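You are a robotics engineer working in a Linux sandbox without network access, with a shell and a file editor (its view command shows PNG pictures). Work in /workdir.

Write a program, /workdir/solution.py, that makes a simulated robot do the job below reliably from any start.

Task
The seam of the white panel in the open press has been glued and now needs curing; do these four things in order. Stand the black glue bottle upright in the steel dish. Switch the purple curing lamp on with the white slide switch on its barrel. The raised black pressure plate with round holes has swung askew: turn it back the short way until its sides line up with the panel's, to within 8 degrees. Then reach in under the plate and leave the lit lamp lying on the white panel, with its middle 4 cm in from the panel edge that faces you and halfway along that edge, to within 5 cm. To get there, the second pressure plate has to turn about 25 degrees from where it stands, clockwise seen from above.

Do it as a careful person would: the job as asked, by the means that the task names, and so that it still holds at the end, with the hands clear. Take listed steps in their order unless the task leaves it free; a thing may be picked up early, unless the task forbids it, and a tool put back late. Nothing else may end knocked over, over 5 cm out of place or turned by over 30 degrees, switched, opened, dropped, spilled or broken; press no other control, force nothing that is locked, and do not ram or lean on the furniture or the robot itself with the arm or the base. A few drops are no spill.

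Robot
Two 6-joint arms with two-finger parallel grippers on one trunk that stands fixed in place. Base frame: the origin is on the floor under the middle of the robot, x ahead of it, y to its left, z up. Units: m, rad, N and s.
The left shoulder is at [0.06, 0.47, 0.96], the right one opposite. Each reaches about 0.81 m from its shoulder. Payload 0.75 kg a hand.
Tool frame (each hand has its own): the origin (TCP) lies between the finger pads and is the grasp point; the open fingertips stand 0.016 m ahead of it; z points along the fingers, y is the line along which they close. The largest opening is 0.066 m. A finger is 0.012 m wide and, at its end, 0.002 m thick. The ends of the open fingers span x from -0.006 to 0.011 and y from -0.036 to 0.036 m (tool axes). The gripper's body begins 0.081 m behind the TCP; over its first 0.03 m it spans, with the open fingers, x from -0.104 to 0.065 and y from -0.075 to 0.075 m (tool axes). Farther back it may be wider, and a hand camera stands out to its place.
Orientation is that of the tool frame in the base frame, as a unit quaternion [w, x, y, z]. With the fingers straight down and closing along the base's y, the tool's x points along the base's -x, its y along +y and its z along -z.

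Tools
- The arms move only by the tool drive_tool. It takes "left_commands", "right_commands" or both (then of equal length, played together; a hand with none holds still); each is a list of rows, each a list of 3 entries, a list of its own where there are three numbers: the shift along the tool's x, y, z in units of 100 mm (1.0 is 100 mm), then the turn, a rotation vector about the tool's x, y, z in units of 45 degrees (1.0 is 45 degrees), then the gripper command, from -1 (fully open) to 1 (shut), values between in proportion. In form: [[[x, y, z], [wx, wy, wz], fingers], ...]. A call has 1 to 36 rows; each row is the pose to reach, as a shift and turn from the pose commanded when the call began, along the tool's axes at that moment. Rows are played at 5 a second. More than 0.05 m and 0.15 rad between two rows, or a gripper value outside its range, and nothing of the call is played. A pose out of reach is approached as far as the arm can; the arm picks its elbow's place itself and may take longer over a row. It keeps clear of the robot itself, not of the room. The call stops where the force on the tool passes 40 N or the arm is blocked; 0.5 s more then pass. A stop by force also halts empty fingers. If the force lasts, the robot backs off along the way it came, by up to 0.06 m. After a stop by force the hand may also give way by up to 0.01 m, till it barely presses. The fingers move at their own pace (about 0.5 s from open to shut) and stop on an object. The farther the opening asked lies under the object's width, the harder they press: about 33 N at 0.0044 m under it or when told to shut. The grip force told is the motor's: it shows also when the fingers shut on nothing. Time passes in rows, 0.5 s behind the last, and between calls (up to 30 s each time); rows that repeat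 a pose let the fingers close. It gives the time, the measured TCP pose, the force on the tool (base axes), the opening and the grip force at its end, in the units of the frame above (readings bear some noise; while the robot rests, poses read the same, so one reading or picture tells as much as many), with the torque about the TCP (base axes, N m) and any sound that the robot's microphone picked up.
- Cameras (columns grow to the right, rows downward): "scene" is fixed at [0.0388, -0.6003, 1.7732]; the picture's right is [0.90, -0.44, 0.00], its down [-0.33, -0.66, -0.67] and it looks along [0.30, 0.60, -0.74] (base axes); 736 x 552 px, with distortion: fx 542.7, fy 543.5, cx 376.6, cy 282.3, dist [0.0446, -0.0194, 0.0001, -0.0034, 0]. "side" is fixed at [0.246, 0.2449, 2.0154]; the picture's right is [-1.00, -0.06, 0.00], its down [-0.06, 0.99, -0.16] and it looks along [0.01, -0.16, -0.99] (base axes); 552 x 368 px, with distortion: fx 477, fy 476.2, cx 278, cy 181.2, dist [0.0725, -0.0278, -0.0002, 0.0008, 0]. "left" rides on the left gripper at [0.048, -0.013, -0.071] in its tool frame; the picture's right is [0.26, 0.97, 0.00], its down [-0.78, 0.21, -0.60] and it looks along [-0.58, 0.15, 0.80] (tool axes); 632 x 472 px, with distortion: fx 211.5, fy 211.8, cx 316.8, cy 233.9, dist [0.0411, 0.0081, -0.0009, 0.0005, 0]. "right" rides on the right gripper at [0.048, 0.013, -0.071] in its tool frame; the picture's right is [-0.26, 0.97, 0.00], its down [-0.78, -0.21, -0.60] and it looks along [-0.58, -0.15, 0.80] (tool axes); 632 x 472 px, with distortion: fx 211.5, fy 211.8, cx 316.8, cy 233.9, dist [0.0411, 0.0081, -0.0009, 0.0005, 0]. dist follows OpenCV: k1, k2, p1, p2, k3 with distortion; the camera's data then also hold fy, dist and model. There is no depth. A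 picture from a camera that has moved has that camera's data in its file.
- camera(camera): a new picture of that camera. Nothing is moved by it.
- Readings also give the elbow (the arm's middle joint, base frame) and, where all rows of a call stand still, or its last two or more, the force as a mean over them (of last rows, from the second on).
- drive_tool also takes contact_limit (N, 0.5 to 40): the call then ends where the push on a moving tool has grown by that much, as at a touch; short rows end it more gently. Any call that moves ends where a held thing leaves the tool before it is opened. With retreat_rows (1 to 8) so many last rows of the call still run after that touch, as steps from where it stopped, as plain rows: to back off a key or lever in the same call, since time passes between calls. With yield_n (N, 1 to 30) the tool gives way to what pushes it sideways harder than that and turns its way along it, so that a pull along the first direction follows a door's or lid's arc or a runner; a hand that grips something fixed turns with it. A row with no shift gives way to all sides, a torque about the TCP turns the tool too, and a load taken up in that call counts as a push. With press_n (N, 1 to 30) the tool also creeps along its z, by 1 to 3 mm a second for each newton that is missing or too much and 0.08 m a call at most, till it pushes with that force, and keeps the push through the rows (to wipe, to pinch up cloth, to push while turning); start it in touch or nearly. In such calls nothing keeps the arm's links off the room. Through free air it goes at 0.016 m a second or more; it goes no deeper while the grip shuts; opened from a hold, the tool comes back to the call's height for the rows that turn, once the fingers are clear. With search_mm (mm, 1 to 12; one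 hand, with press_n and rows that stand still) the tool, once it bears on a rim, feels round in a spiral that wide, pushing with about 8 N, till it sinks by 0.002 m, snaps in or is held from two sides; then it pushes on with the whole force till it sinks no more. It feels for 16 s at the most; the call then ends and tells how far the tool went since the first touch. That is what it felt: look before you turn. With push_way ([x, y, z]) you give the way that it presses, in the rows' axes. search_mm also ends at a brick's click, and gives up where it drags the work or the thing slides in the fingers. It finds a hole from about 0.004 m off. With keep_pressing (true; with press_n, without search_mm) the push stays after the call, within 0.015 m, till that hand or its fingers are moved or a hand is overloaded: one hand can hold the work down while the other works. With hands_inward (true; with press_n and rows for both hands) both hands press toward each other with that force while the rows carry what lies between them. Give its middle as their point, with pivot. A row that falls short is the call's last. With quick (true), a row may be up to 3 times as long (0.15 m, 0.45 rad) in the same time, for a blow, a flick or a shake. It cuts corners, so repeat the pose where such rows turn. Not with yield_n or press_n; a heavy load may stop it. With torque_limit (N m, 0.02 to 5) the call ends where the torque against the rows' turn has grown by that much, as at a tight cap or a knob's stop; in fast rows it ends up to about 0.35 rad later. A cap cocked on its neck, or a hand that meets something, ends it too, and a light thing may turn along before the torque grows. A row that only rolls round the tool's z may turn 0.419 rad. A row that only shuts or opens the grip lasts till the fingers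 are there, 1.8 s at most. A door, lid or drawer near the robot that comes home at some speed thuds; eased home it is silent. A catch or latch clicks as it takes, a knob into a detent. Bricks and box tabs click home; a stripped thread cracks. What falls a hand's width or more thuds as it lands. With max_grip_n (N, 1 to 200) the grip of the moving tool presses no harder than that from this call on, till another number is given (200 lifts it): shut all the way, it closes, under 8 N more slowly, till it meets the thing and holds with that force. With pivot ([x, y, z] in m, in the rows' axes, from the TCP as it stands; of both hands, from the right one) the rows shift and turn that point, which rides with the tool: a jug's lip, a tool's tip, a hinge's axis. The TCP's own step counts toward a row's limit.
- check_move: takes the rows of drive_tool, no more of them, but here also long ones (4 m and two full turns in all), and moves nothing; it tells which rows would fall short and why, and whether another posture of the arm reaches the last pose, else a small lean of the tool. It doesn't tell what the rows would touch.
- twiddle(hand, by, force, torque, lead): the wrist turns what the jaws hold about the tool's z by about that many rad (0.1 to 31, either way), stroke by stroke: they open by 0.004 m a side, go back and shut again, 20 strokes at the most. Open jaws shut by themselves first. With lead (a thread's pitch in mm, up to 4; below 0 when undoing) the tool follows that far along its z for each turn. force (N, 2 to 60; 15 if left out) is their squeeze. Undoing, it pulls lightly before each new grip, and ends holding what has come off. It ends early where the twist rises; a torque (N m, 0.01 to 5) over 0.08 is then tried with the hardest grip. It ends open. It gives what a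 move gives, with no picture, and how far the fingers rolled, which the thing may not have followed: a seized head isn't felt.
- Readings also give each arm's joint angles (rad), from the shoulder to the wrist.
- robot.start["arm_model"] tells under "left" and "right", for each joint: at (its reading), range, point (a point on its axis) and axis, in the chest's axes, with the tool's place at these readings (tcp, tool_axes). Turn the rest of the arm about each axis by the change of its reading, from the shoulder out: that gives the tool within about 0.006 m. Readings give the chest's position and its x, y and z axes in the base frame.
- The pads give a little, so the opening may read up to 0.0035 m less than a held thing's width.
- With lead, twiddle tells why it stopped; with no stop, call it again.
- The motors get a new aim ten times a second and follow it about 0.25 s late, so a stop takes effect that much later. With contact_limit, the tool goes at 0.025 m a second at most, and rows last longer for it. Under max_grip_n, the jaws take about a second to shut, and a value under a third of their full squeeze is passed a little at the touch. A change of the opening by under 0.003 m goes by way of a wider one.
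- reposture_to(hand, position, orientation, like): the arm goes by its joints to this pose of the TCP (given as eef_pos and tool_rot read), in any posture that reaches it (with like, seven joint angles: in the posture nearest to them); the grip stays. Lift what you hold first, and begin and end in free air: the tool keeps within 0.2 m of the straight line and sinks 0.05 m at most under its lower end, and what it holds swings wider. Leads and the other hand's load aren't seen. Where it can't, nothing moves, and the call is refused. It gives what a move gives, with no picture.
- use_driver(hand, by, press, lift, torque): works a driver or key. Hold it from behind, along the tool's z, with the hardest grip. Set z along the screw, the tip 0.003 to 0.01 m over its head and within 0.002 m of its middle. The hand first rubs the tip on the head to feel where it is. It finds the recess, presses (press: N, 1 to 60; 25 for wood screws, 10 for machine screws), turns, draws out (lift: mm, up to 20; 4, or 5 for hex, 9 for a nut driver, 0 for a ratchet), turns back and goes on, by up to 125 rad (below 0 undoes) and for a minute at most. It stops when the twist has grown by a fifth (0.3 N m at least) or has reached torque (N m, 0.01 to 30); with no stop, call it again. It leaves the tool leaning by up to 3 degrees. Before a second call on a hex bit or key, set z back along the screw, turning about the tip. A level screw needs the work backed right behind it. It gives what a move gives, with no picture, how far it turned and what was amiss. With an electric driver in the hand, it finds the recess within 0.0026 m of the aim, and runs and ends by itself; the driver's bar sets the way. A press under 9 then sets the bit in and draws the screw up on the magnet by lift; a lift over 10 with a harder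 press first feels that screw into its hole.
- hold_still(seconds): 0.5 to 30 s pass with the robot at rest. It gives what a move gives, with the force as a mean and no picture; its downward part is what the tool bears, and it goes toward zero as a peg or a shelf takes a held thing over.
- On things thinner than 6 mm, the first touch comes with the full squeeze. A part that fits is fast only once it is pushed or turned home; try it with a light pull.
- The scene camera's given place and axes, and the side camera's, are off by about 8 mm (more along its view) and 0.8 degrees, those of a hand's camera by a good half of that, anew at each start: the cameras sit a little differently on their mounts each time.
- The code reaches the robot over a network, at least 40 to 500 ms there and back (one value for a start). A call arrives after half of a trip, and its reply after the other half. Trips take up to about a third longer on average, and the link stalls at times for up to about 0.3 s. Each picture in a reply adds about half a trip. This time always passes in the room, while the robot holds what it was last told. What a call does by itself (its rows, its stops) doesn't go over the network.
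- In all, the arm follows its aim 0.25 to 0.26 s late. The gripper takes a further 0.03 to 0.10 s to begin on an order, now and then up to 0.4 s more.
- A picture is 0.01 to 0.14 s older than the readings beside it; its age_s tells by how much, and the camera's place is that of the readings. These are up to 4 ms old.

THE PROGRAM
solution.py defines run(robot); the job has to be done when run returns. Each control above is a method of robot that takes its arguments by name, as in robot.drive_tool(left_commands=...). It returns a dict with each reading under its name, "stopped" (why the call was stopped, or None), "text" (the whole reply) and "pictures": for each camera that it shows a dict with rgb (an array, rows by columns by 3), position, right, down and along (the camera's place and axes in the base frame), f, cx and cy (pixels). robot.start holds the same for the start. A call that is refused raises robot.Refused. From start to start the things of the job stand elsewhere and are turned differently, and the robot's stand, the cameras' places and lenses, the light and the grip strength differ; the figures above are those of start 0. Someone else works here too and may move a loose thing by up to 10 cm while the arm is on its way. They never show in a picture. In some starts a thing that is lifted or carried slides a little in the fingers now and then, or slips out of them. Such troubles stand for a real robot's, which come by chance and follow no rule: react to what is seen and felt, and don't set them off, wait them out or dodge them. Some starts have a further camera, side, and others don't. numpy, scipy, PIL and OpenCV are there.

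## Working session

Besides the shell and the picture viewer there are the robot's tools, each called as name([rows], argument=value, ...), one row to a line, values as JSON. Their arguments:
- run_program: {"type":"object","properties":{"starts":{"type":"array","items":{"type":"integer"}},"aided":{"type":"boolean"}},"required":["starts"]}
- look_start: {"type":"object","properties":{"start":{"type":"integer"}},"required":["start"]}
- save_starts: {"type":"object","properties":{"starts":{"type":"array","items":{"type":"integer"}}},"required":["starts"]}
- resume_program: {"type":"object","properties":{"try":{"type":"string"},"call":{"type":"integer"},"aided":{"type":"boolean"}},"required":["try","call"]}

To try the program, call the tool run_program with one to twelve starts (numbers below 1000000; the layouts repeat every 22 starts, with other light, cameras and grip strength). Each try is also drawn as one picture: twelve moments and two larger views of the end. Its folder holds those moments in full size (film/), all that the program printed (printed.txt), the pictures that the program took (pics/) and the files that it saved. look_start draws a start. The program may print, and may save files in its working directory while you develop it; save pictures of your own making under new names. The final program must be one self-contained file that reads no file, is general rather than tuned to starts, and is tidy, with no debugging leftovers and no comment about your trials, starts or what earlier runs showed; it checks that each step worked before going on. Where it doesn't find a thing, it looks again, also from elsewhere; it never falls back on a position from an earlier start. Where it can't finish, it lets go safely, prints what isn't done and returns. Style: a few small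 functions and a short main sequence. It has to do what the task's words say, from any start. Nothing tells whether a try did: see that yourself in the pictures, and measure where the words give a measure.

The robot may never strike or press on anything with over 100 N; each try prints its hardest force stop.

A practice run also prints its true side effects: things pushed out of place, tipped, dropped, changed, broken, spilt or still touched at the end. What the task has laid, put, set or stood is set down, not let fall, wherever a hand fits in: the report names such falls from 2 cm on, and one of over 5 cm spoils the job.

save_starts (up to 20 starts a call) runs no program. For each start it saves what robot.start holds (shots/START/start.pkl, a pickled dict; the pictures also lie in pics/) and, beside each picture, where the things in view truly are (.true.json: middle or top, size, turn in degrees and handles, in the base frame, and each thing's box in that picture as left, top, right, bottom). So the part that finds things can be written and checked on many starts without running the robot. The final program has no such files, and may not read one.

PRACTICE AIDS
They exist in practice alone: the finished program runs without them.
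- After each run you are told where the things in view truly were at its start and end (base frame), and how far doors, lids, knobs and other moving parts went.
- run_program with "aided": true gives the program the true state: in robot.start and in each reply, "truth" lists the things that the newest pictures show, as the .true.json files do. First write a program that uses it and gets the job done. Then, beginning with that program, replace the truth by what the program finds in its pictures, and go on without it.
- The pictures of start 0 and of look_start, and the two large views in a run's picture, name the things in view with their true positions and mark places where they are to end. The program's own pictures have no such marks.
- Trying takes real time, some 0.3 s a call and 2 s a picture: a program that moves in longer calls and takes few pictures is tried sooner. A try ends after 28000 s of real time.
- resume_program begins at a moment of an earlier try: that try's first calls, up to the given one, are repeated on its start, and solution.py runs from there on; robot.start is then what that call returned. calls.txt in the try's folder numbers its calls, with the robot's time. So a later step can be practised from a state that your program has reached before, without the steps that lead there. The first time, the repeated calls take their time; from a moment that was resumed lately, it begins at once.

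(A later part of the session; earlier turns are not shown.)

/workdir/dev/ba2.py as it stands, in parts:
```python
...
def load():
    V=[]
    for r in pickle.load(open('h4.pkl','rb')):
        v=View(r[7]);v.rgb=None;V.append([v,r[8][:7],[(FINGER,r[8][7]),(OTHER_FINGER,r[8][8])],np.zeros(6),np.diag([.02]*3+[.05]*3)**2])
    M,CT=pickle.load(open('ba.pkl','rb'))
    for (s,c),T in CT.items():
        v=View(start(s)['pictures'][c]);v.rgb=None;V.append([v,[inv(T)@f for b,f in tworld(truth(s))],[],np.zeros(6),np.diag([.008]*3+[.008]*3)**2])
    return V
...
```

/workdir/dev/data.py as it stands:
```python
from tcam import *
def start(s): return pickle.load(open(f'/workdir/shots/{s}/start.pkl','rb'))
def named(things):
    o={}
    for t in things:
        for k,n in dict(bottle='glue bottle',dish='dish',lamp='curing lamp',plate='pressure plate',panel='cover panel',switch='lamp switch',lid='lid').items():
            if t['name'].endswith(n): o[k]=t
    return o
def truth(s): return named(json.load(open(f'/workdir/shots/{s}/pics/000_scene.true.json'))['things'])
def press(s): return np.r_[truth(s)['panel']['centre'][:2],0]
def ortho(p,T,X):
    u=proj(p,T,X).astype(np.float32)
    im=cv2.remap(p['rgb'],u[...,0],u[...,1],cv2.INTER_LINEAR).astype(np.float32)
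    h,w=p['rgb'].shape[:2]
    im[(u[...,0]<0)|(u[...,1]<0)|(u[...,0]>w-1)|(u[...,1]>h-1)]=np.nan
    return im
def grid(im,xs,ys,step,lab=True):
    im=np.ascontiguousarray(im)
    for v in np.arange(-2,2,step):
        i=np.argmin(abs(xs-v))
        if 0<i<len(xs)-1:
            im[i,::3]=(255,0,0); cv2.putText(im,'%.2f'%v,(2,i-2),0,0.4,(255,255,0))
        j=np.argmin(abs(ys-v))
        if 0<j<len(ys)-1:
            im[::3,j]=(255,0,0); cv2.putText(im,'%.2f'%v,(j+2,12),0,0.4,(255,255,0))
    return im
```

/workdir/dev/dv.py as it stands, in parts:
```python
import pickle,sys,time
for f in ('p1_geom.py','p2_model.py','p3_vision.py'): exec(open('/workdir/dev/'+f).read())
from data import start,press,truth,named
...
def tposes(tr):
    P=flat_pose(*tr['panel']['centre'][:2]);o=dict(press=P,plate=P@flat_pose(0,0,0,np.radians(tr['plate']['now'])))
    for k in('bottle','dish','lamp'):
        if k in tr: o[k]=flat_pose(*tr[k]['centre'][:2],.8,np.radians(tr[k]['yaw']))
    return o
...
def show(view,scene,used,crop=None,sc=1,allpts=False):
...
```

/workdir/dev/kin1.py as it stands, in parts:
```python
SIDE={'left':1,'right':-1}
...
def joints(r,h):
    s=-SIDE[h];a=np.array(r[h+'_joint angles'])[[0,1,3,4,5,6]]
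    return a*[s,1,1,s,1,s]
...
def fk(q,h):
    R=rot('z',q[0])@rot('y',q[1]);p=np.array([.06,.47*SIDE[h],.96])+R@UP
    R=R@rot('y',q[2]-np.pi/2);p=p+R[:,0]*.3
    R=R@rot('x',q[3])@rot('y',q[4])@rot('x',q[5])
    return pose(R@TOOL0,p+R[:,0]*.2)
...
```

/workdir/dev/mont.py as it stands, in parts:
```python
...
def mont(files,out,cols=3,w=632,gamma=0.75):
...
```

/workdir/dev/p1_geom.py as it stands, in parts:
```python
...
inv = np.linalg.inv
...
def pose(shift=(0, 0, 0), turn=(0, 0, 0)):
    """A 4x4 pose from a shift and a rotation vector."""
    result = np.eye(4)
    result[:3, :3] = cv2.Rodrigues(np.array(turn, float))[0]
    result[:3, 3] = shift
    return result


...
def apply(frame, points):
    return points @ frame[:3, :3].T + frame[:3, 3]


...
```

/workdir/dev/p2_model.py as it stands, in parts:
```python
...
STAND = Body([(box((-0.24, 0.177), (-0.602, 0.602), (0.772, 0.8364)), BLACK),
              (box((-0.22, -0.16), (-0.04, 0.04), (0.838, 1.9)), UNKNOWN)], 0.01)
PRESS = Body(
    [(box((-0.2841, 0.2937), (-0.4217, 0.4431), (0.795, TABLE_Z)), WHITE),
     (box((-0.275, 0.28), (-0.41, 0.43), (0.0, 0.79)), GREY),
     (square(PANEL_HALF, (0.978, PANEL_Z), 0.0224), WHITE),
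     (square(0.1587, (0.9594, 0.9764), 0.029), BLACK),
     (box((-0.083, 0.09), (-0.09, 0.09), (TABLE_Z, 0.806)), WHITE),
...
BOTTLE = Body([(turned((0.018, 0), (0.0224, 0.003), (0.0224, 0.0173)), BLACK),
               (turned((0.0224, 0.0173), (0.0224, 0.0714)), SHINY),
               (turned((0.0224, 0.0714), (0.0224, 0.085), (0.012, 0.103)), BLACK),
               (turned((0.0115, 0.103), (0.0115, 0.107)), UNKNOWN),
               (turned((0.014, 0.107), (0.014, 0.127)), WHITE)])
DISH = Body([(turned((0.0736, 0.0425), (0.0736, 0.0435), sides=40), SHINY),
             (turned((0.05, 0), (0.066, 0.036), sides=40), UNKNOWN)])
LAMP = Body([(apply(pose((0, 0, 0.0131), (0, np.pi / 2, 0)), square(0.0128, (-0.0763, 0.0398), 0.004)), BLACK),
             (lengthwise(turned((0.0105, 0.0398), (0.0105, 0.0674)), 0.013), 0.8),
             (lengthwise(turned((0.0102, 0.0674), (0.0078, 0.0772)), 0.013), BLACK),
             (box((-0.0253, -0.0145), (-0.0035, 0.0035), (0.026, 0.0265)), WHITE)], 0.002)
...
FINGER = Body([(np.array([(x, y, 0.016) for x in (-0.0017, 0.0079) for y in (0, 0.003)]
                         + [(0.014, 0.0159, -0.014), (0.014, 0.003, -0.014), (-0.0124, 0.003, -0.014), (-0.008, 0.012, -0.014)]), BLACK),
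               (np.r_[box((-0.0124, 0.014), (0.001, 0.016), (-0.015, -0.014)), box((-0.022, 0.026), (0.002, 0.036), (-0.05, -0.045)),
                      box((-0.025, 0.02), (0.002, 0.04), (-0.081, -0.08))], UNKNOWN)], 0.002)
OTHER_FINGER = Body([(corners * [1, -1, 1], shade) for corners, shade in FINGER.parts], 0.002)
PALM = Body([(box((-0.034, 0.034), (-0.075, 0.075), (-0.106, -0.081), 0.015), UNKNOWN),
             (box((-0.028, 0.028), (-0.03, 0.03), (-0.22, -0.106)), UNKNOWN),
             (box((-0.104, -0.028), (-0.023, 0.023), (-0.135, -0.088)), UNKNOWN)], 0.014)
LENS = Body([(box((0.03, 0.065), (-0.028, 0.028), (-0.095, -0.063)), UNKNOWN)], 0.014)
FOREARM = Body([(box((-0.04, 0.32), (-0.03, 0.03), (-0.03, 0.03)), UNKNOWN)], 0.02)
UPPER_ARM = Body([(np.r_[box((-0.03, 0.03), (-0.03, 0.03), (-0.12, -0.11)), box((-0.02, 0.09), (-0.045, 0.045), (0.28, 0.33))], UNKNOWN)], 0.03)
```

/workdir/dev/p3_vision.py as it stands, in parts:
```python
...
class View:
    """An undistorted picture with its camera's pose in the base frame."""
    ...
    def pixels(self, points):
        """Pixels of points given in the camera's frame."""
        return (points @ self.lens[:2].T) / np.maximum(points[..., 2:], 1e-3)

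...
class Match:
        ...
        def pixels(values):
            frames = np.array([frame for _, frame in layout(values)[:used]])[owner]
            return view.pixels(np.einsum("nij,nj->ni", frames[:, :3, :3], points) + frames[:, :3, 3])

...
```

View /workdir/m0.png

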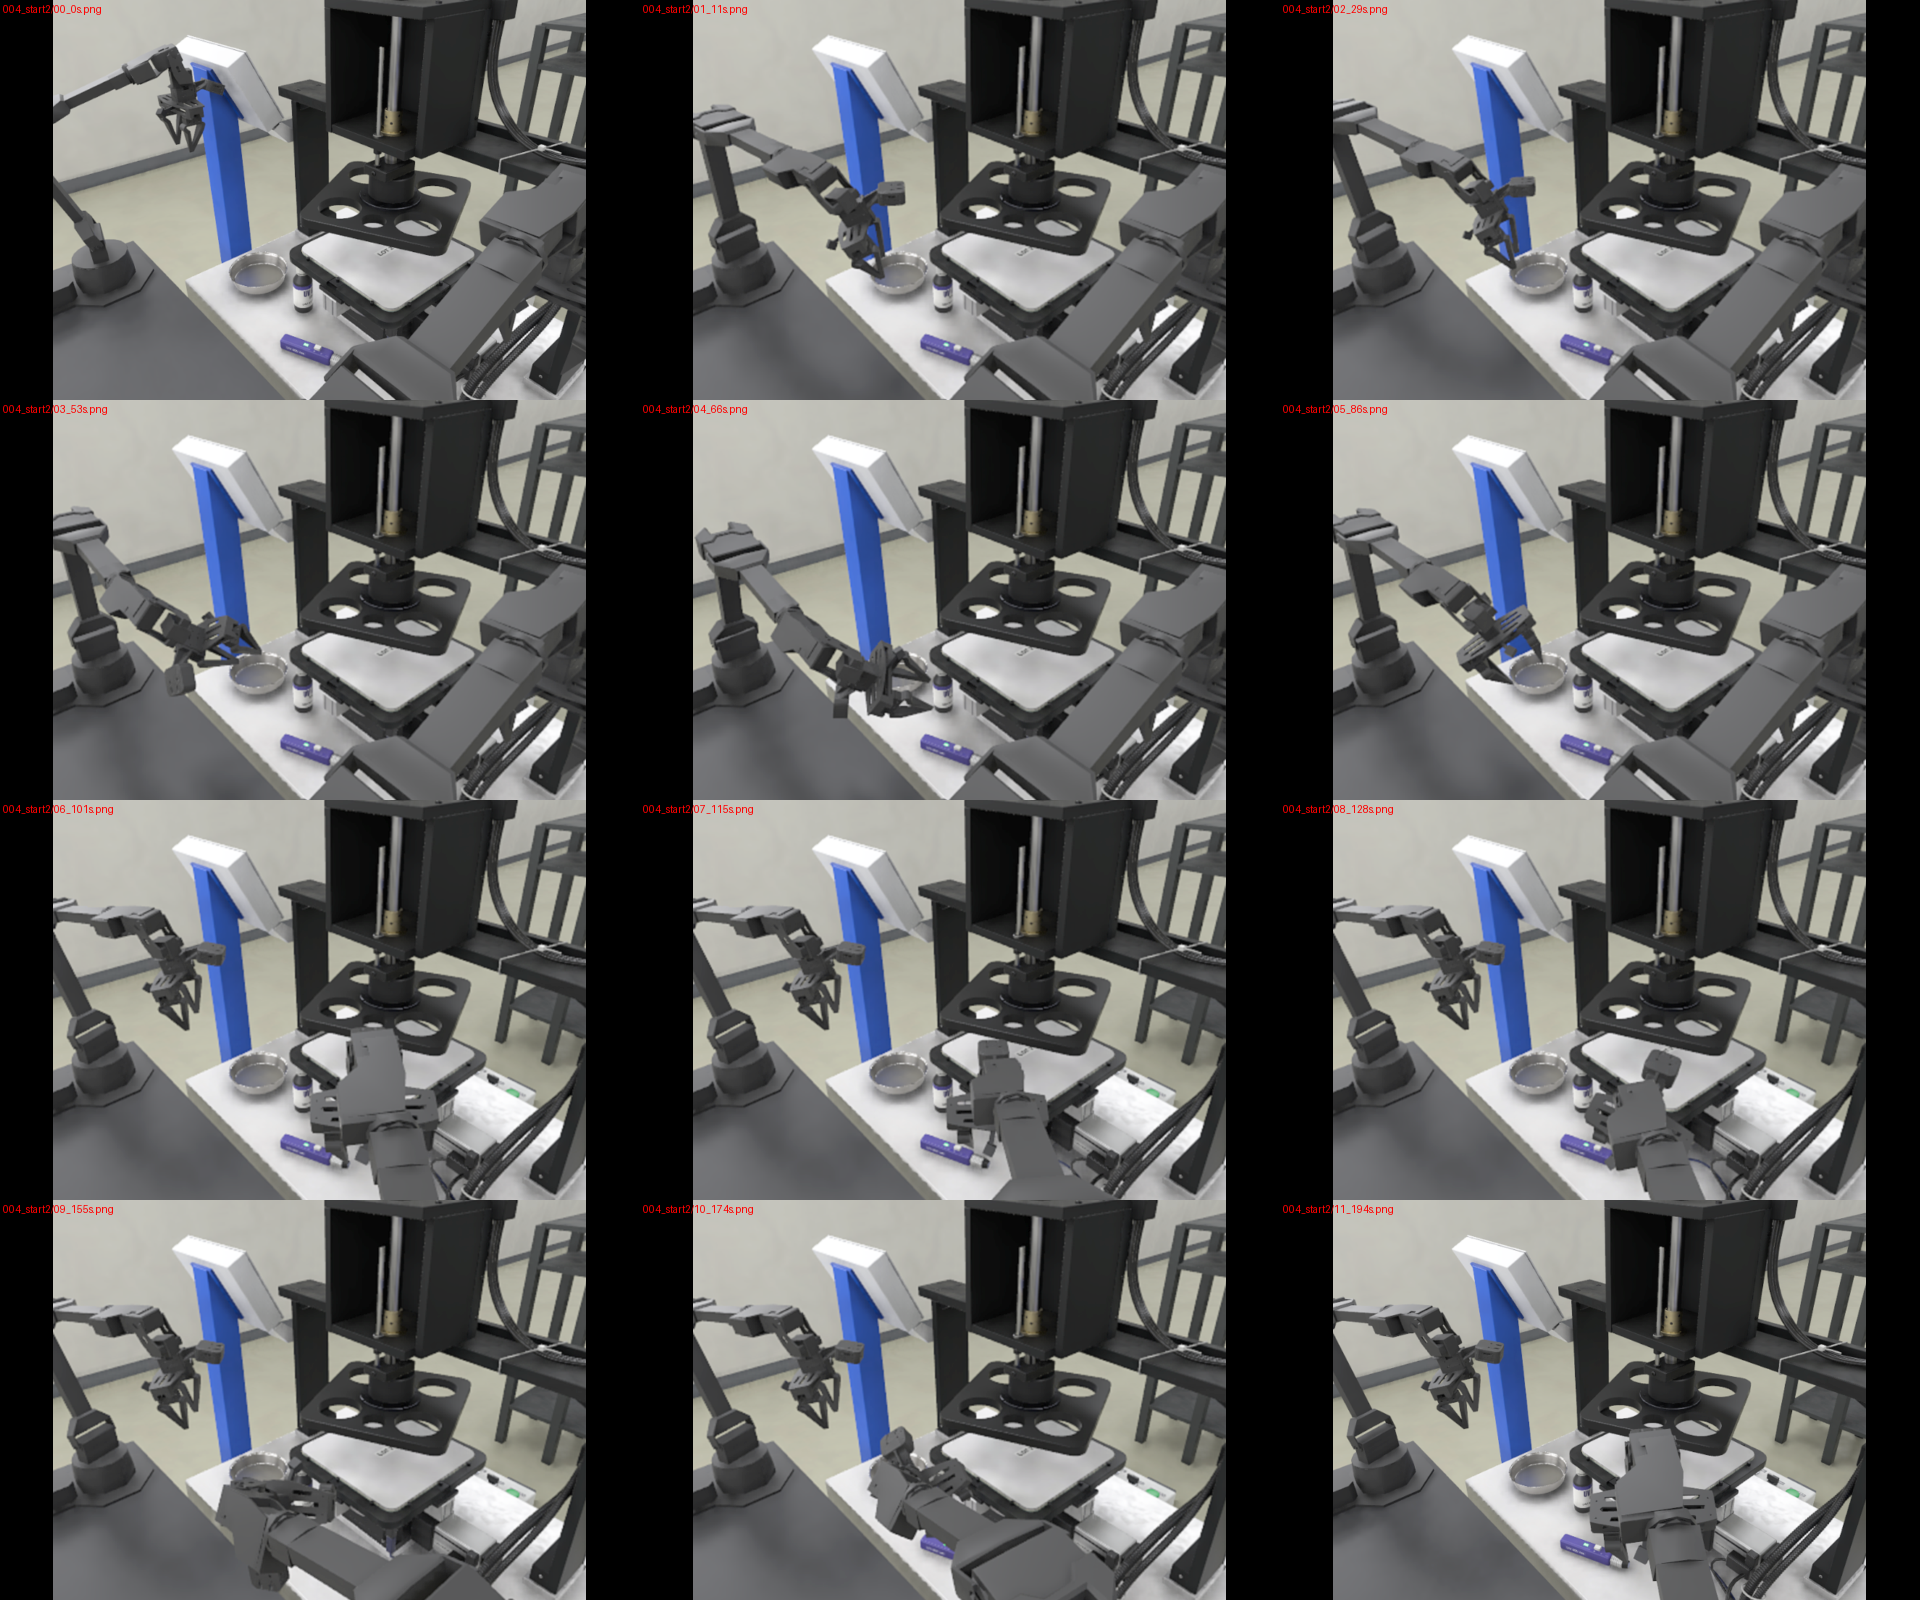

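```bash
cd /workdir/dev; cat > p4_kin.py <<'E'

# ---------------------------------------------------------------- kinematics

UPPER, FORE, HAND = np.array([0.05955, 0.0, 0.3]), 0.3, 0.2
TOOL_AXES = pose(turn=(0, np.pi / 2, 0))
LOWEST, HIGHEST = np.array([-2.3, -1.7, 0.15, -2.95, 0.25, -2.95]), np.array([2.3, 1.15, 2.75, 2.95, 2.1, 2.95])


def spin(axis, angles):
    """Poses that turn about a coordinate axis."""
    i, j = (axis + 1) % 3, (axis + 2) % 3
    result = np.tile(np.eye(4), np.shape(angles) + (1, 1))
    result[..., i, i] = result[..., j, j] = np.cos(angles)
    result[..., j, i], result[..., i, j] = np.sin(angles), -np.sin(angles)
    return result


def aim(point, yaw, pitch, roll=0.0):
    """Tool poses from the fingers' heading, their dip below the horizontal and their roll."""
    result = spin(2, yaw) @ spin(1, pitch) @ spin(0, roll) @ TOOL_AXES
    result = result + np.zeros(np.shape(point)[:-1] + (4, 4))
    result[..., :3, 3] = point
    return result


def links(joints):
    """Poses of upper arm, forearm and tool in the shoulder's frame."""
    waist, shoulder, elbow, twist, wrist, roll = np.moveaxis(joints, -1, 0)
    upper = spin(2, waist) @ spin(1, shoulder)
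    fore = upper @ pose(UPPER) @ spin(1, elbow - np.pi / 2)
    return upper, fore, fore @ pose((FORE, 0, 0)) @ spin(0, twist) @ spin(1, wrist) @ spin(0, roll) @ pose((HAND, 0, 0)) @ TOOL_AXES


def solve(tool):
    """Joints for tool poses in the shoulder's frame; NaN where out of reach."""
    x, y, z = np.moveaxis(tool[..., :3, 3] - HAND * tool[..., :3, 2], -1, 0)
    waist, out, length = np.arctan2(y, x), np.hypot(x, y), np.linalg.norm(UPPER)
    span = np.hypot(out, z)
    cosine = (length ** 2 + span ** 2 - FORE ** 2) / (2 * length * span)
    lean = np.arctan2(out, z) - np.arccos(np.where(cosine < 1, cosine, np.nan))
    dip = np.arctan2(length * np.cos(lean) - z, out - length * np.sin(lean))
    shoulder = lean - np.arctan2(UPPER[0], UPPER[2])
    rest = spin(1, -dip) @ spin(2, -waist) @ tool @ TOOL_AXES.T
    return np.stack([waist, shoulder, dip - shoulder + np.pi / 2, np.arctan2(rest[..., 1, 0], -rest[..., 2, 0]),
                     np.arccos(rest[..., 0, 0].clip(-1, 1)), np.arctan2(rest[..., 0, 1], rest[..., 0, 2])], -1)


def hand_parts(opening):
    return [(FINGER, pose((0, opening / 2, 0))), (OTHER_FINGER, pose((0, -opening / 2, 0))), (PALM, np.eye(4)), (LENS, np.eye(4))]

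E
sed -i "s/for f in ('p1_geom.py','p2_model.py','p3_vision.py')/for f in ('p1_geom.py','p2_model.py','p3_vision.py','p4_kin.py')/" dv.py
cat > o3.py <<'E'
from dv import *
q=np.array([.3,-.2,1.5,.8,1.,-.5]);print(abs(pose((.06,.47,.96))@links(q)[2]-kin.fk(q,'left')).max(),solve(links(q)[2]))
M,CT=pickle.load(open('ba.pkl','rb'))
ims=[]
for s,c,h in [(0,'scene','left'),(2,'scene','left'),(5,'scene','left'),(0,'side','left'),(0,'side','right'),(7,'scene','left')]:
    st=start(s);v=View(st['pictures'][c]);T=inv(CT[s,c]);q=kin.joints(st,h);S=pose((.06,.47*kin.SIDE[h],.96))
    u,f,t=[T@S@a for a in links(q)]
    sc=[(UPPER_ARM,u),(FOREARM,f)]+[(b,t@p) for b,p in hand_parts(.066)]
    im=show(v,sc,6,None,3,True)
    c0=(v.pixels((f[:3,3]+t[:3,3])/2)*3).astype(int);w=450
    ims.append(cv2.copyMakeBorder(im,w,w,w,w,cv2.BORDER_CONSTANT)[max(c0[1],0):max(c0[1],0)+2*w,max(c0[0],0):max(c0[0],0)+2*w])
mont(ims,'../m0.png',3,640,.7)
E
python3 o3.py
```

```text
1.1102230246251565e-16 [ 0.3 -0.2  1.5  0.8  1.  -0.5]
```

View /workdir/m0.png

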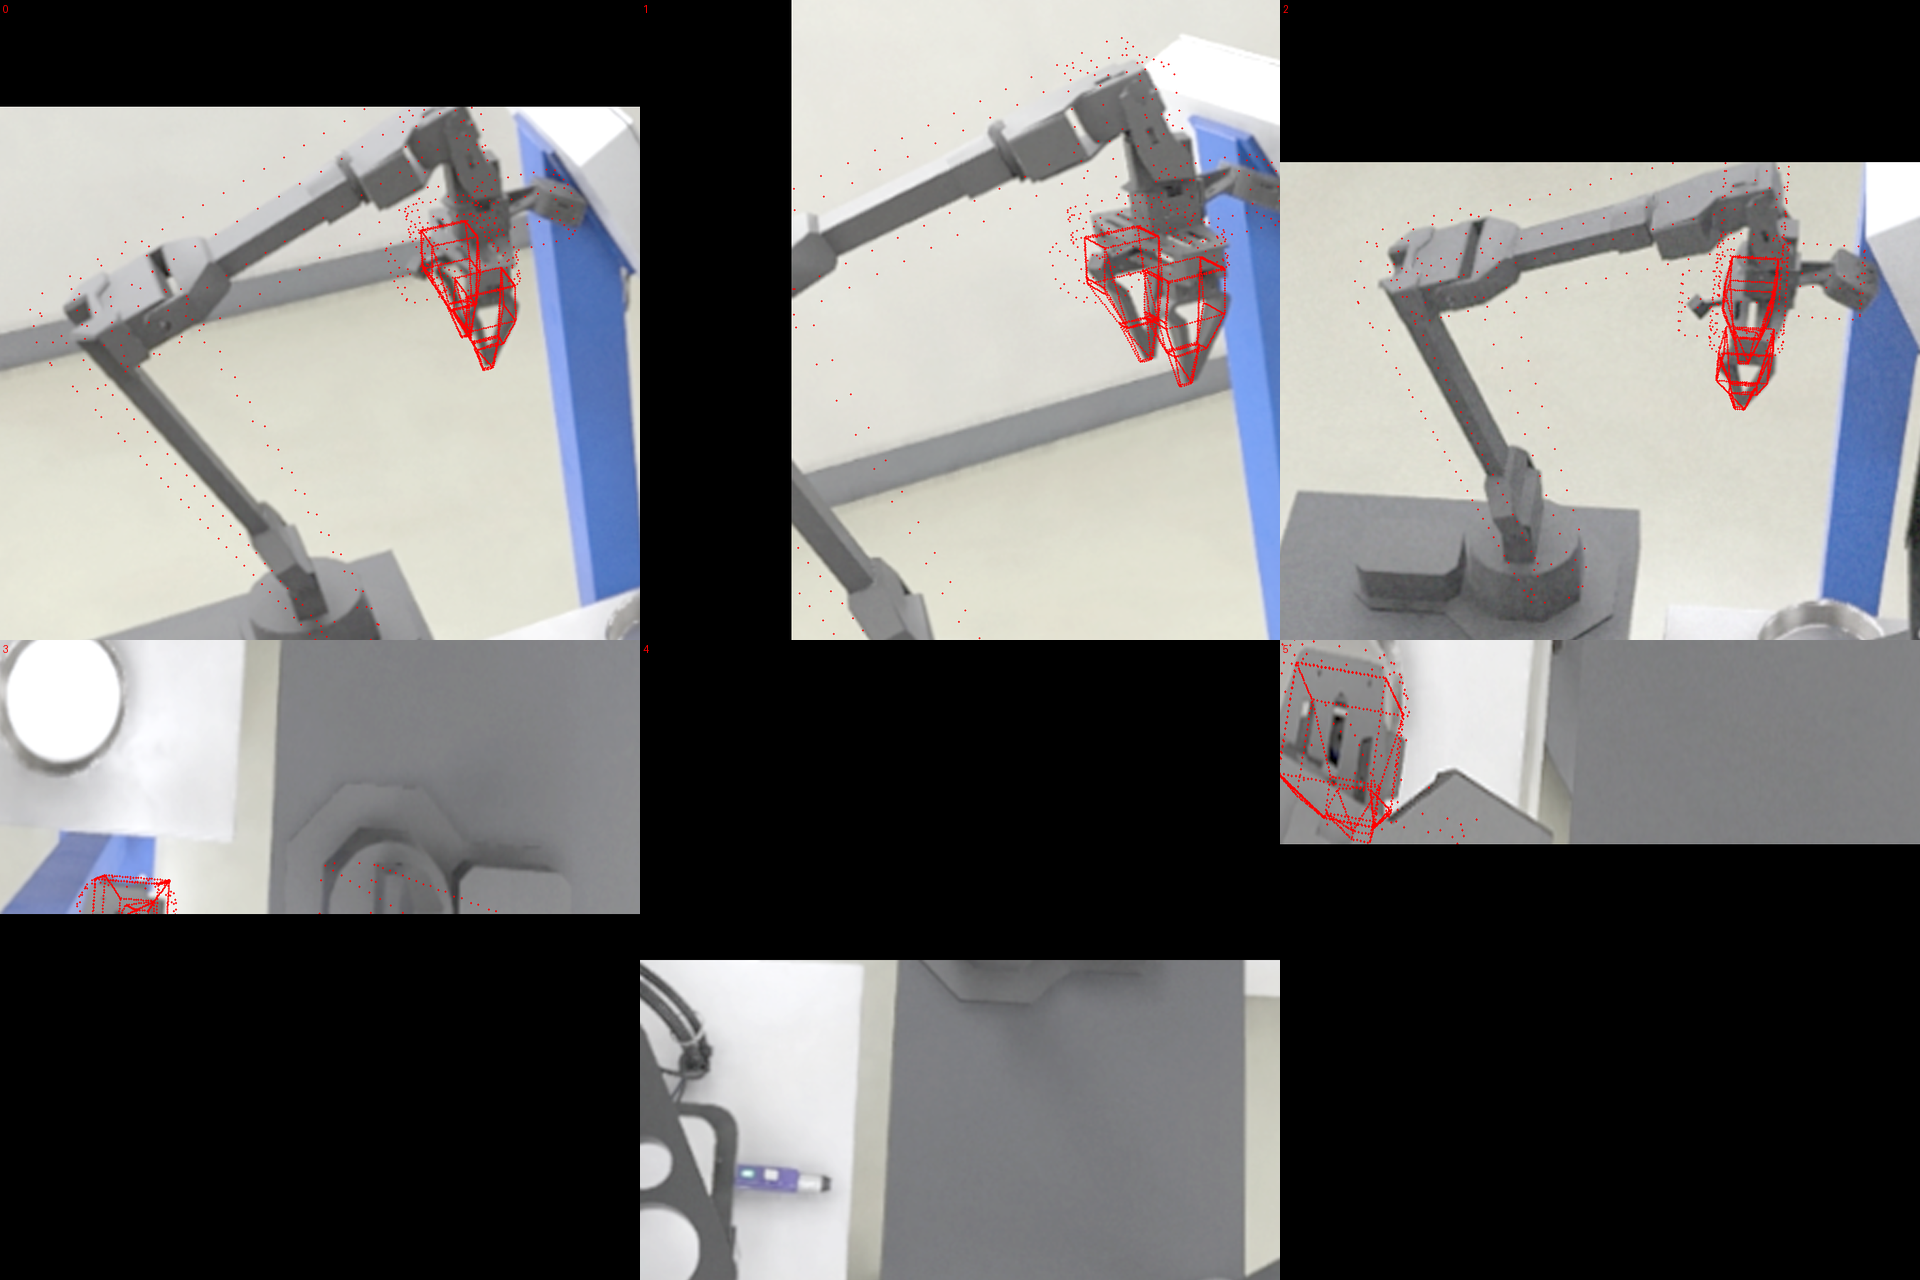

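```bash
cd /workdir/dev; cat > lay.py <<'E'
from dv import *
ims=[]
for s in range(22):
    tr=truth(s);o=tposes(tr);P=inv(o['press']);im=np.full((330,470,3),255,np.uint8)
    U=lambda p:np.c_[235-p[:,1]*500,130-p[:,0]*500].astype(np.int32)
    for b,f in [(PRESS,np.eye(4)),(STAND,P)]+[(b,P@o[k]) for b,k in((DISH,'dish'),(BOTTLE,'bottle'),(LAMP,'lamp'))]:
        for c,sh in b.parts:
            if b is PRESS and c[:,2].min()>1: continue
            cv2.polylines(im,[cv2.convexHull(U(apply(f,c)))],True,(120,120,120) if b in(PRESS,STAND) else (200,0,0),1)
    for y in(.47,-.47): cv2.circle(im,tuple(U(apply(P,np.array([[.06,y,0]])))[0].tolist()),20,(0,0,255))
    cv2.circle(im,tuple(U(apply(P@o['lamp'],np.array([[.08,0,0]])))[0].tolist()),3,(0,160,0),-1)
    ims.append(im)
    print(s,o['press'][:2,3].round(3),*[(P@o[k])[:2,3].round(3) for k in('bottle','dish','lamp')],round(tr['lamp']['yaw']))
mont(ims,'../m0.png',4,470,1)
E
python3 lay.py
```

```text
0 [ 0.504 -0.007] [-0.202  0.165] [-0.084  0.315] [-0.182 -0.133] 178
1 [ 0.504 -0.007] [-0.14  0.07] [-0.114  0.366] [-0.159 -0.08 ] -48
2 [ 0.504 -0.057] [-0.121  0.148] [-0.144  0.303] [-0.2    0.011] -67
3 [0.554 0.043] [-0.144  0.101] [-0.179  0.283] [-0.183  0.008] -166
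4 [ 0.504 -0.007] [-0.222  0.126] [-0.064  0.228] [-0.15  -0.074] -126
5 [0.504 0.043] [-0.233  0.097] [-0.103  0.349] [-0.146 -0.135] -108
6 [ 0.504 -0.107] [-0.074  0.15 ] [-0.107  0.326] [-0.168 -0.009] 36
7 [ 0.504 -0.057] [-0.068  0.146] [-0.114  0.321] [-0.255 -0.089] -103
8 [ 0.504 -0.007] [-0.262  0.095] [-0.201  0.305] [-0.197 -0.055] 47
9 [ 0.504 -0.207] [-0.254  0.242] [-0.15  0.38] [-0.18   0.027] -6
10 [ 0.504 -0.007] [-0.188  0.079] [-0.076  0.235] [-0.263 -0.025] 82
11 [ 0.504 -0.057] [-0.127  0.131] [-0.101  0.336] [-0.159 -0.07 ] 61
12 [ 0.504 -0.007] [-0.238  0.119] [-0.115  0.334] [-0.183 -0.104] 150
13 [ 0.554 -0.157] [-0.116  0.138] [-0.182  0.36 ] [-0.191  0.002] 140
14 [ 0.554 -0.007] [-0.23   0.126] [-0.186  0.31 ] [-0.209 -0.049] 134
15 [ 0.504 -0.007] [-0.257  0.179] [-0.088  0.313] [-0.194 -0.086] 140
16 [ 0.504 -0.007] [-0.127  0.134] [-0.219  0.261] [-0.118 -0.039] 72
17 [ 0.504 -0.007] [-0.257  0.152] [-0.198  0.303] [-0.188 -0.018] 125
18 [ 0.504 -0.007] [-0.112  0.068] [-0.2    0.276] [-0.187 -0.134] -68
19 [ 0.604 -0.107] [-0.258  0.019] [-0.212  0.328] [-0.228 -0.062] 11
20 [ 0.504 -0.107] [-0.079  0.136] [-0.048  0.285] [-0.214  0.026] -122
21 [ 0.504 -0.007] [-0.183  0.06 ] [-0.157  0.299] [-0.216 -0.14 ] -29
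```

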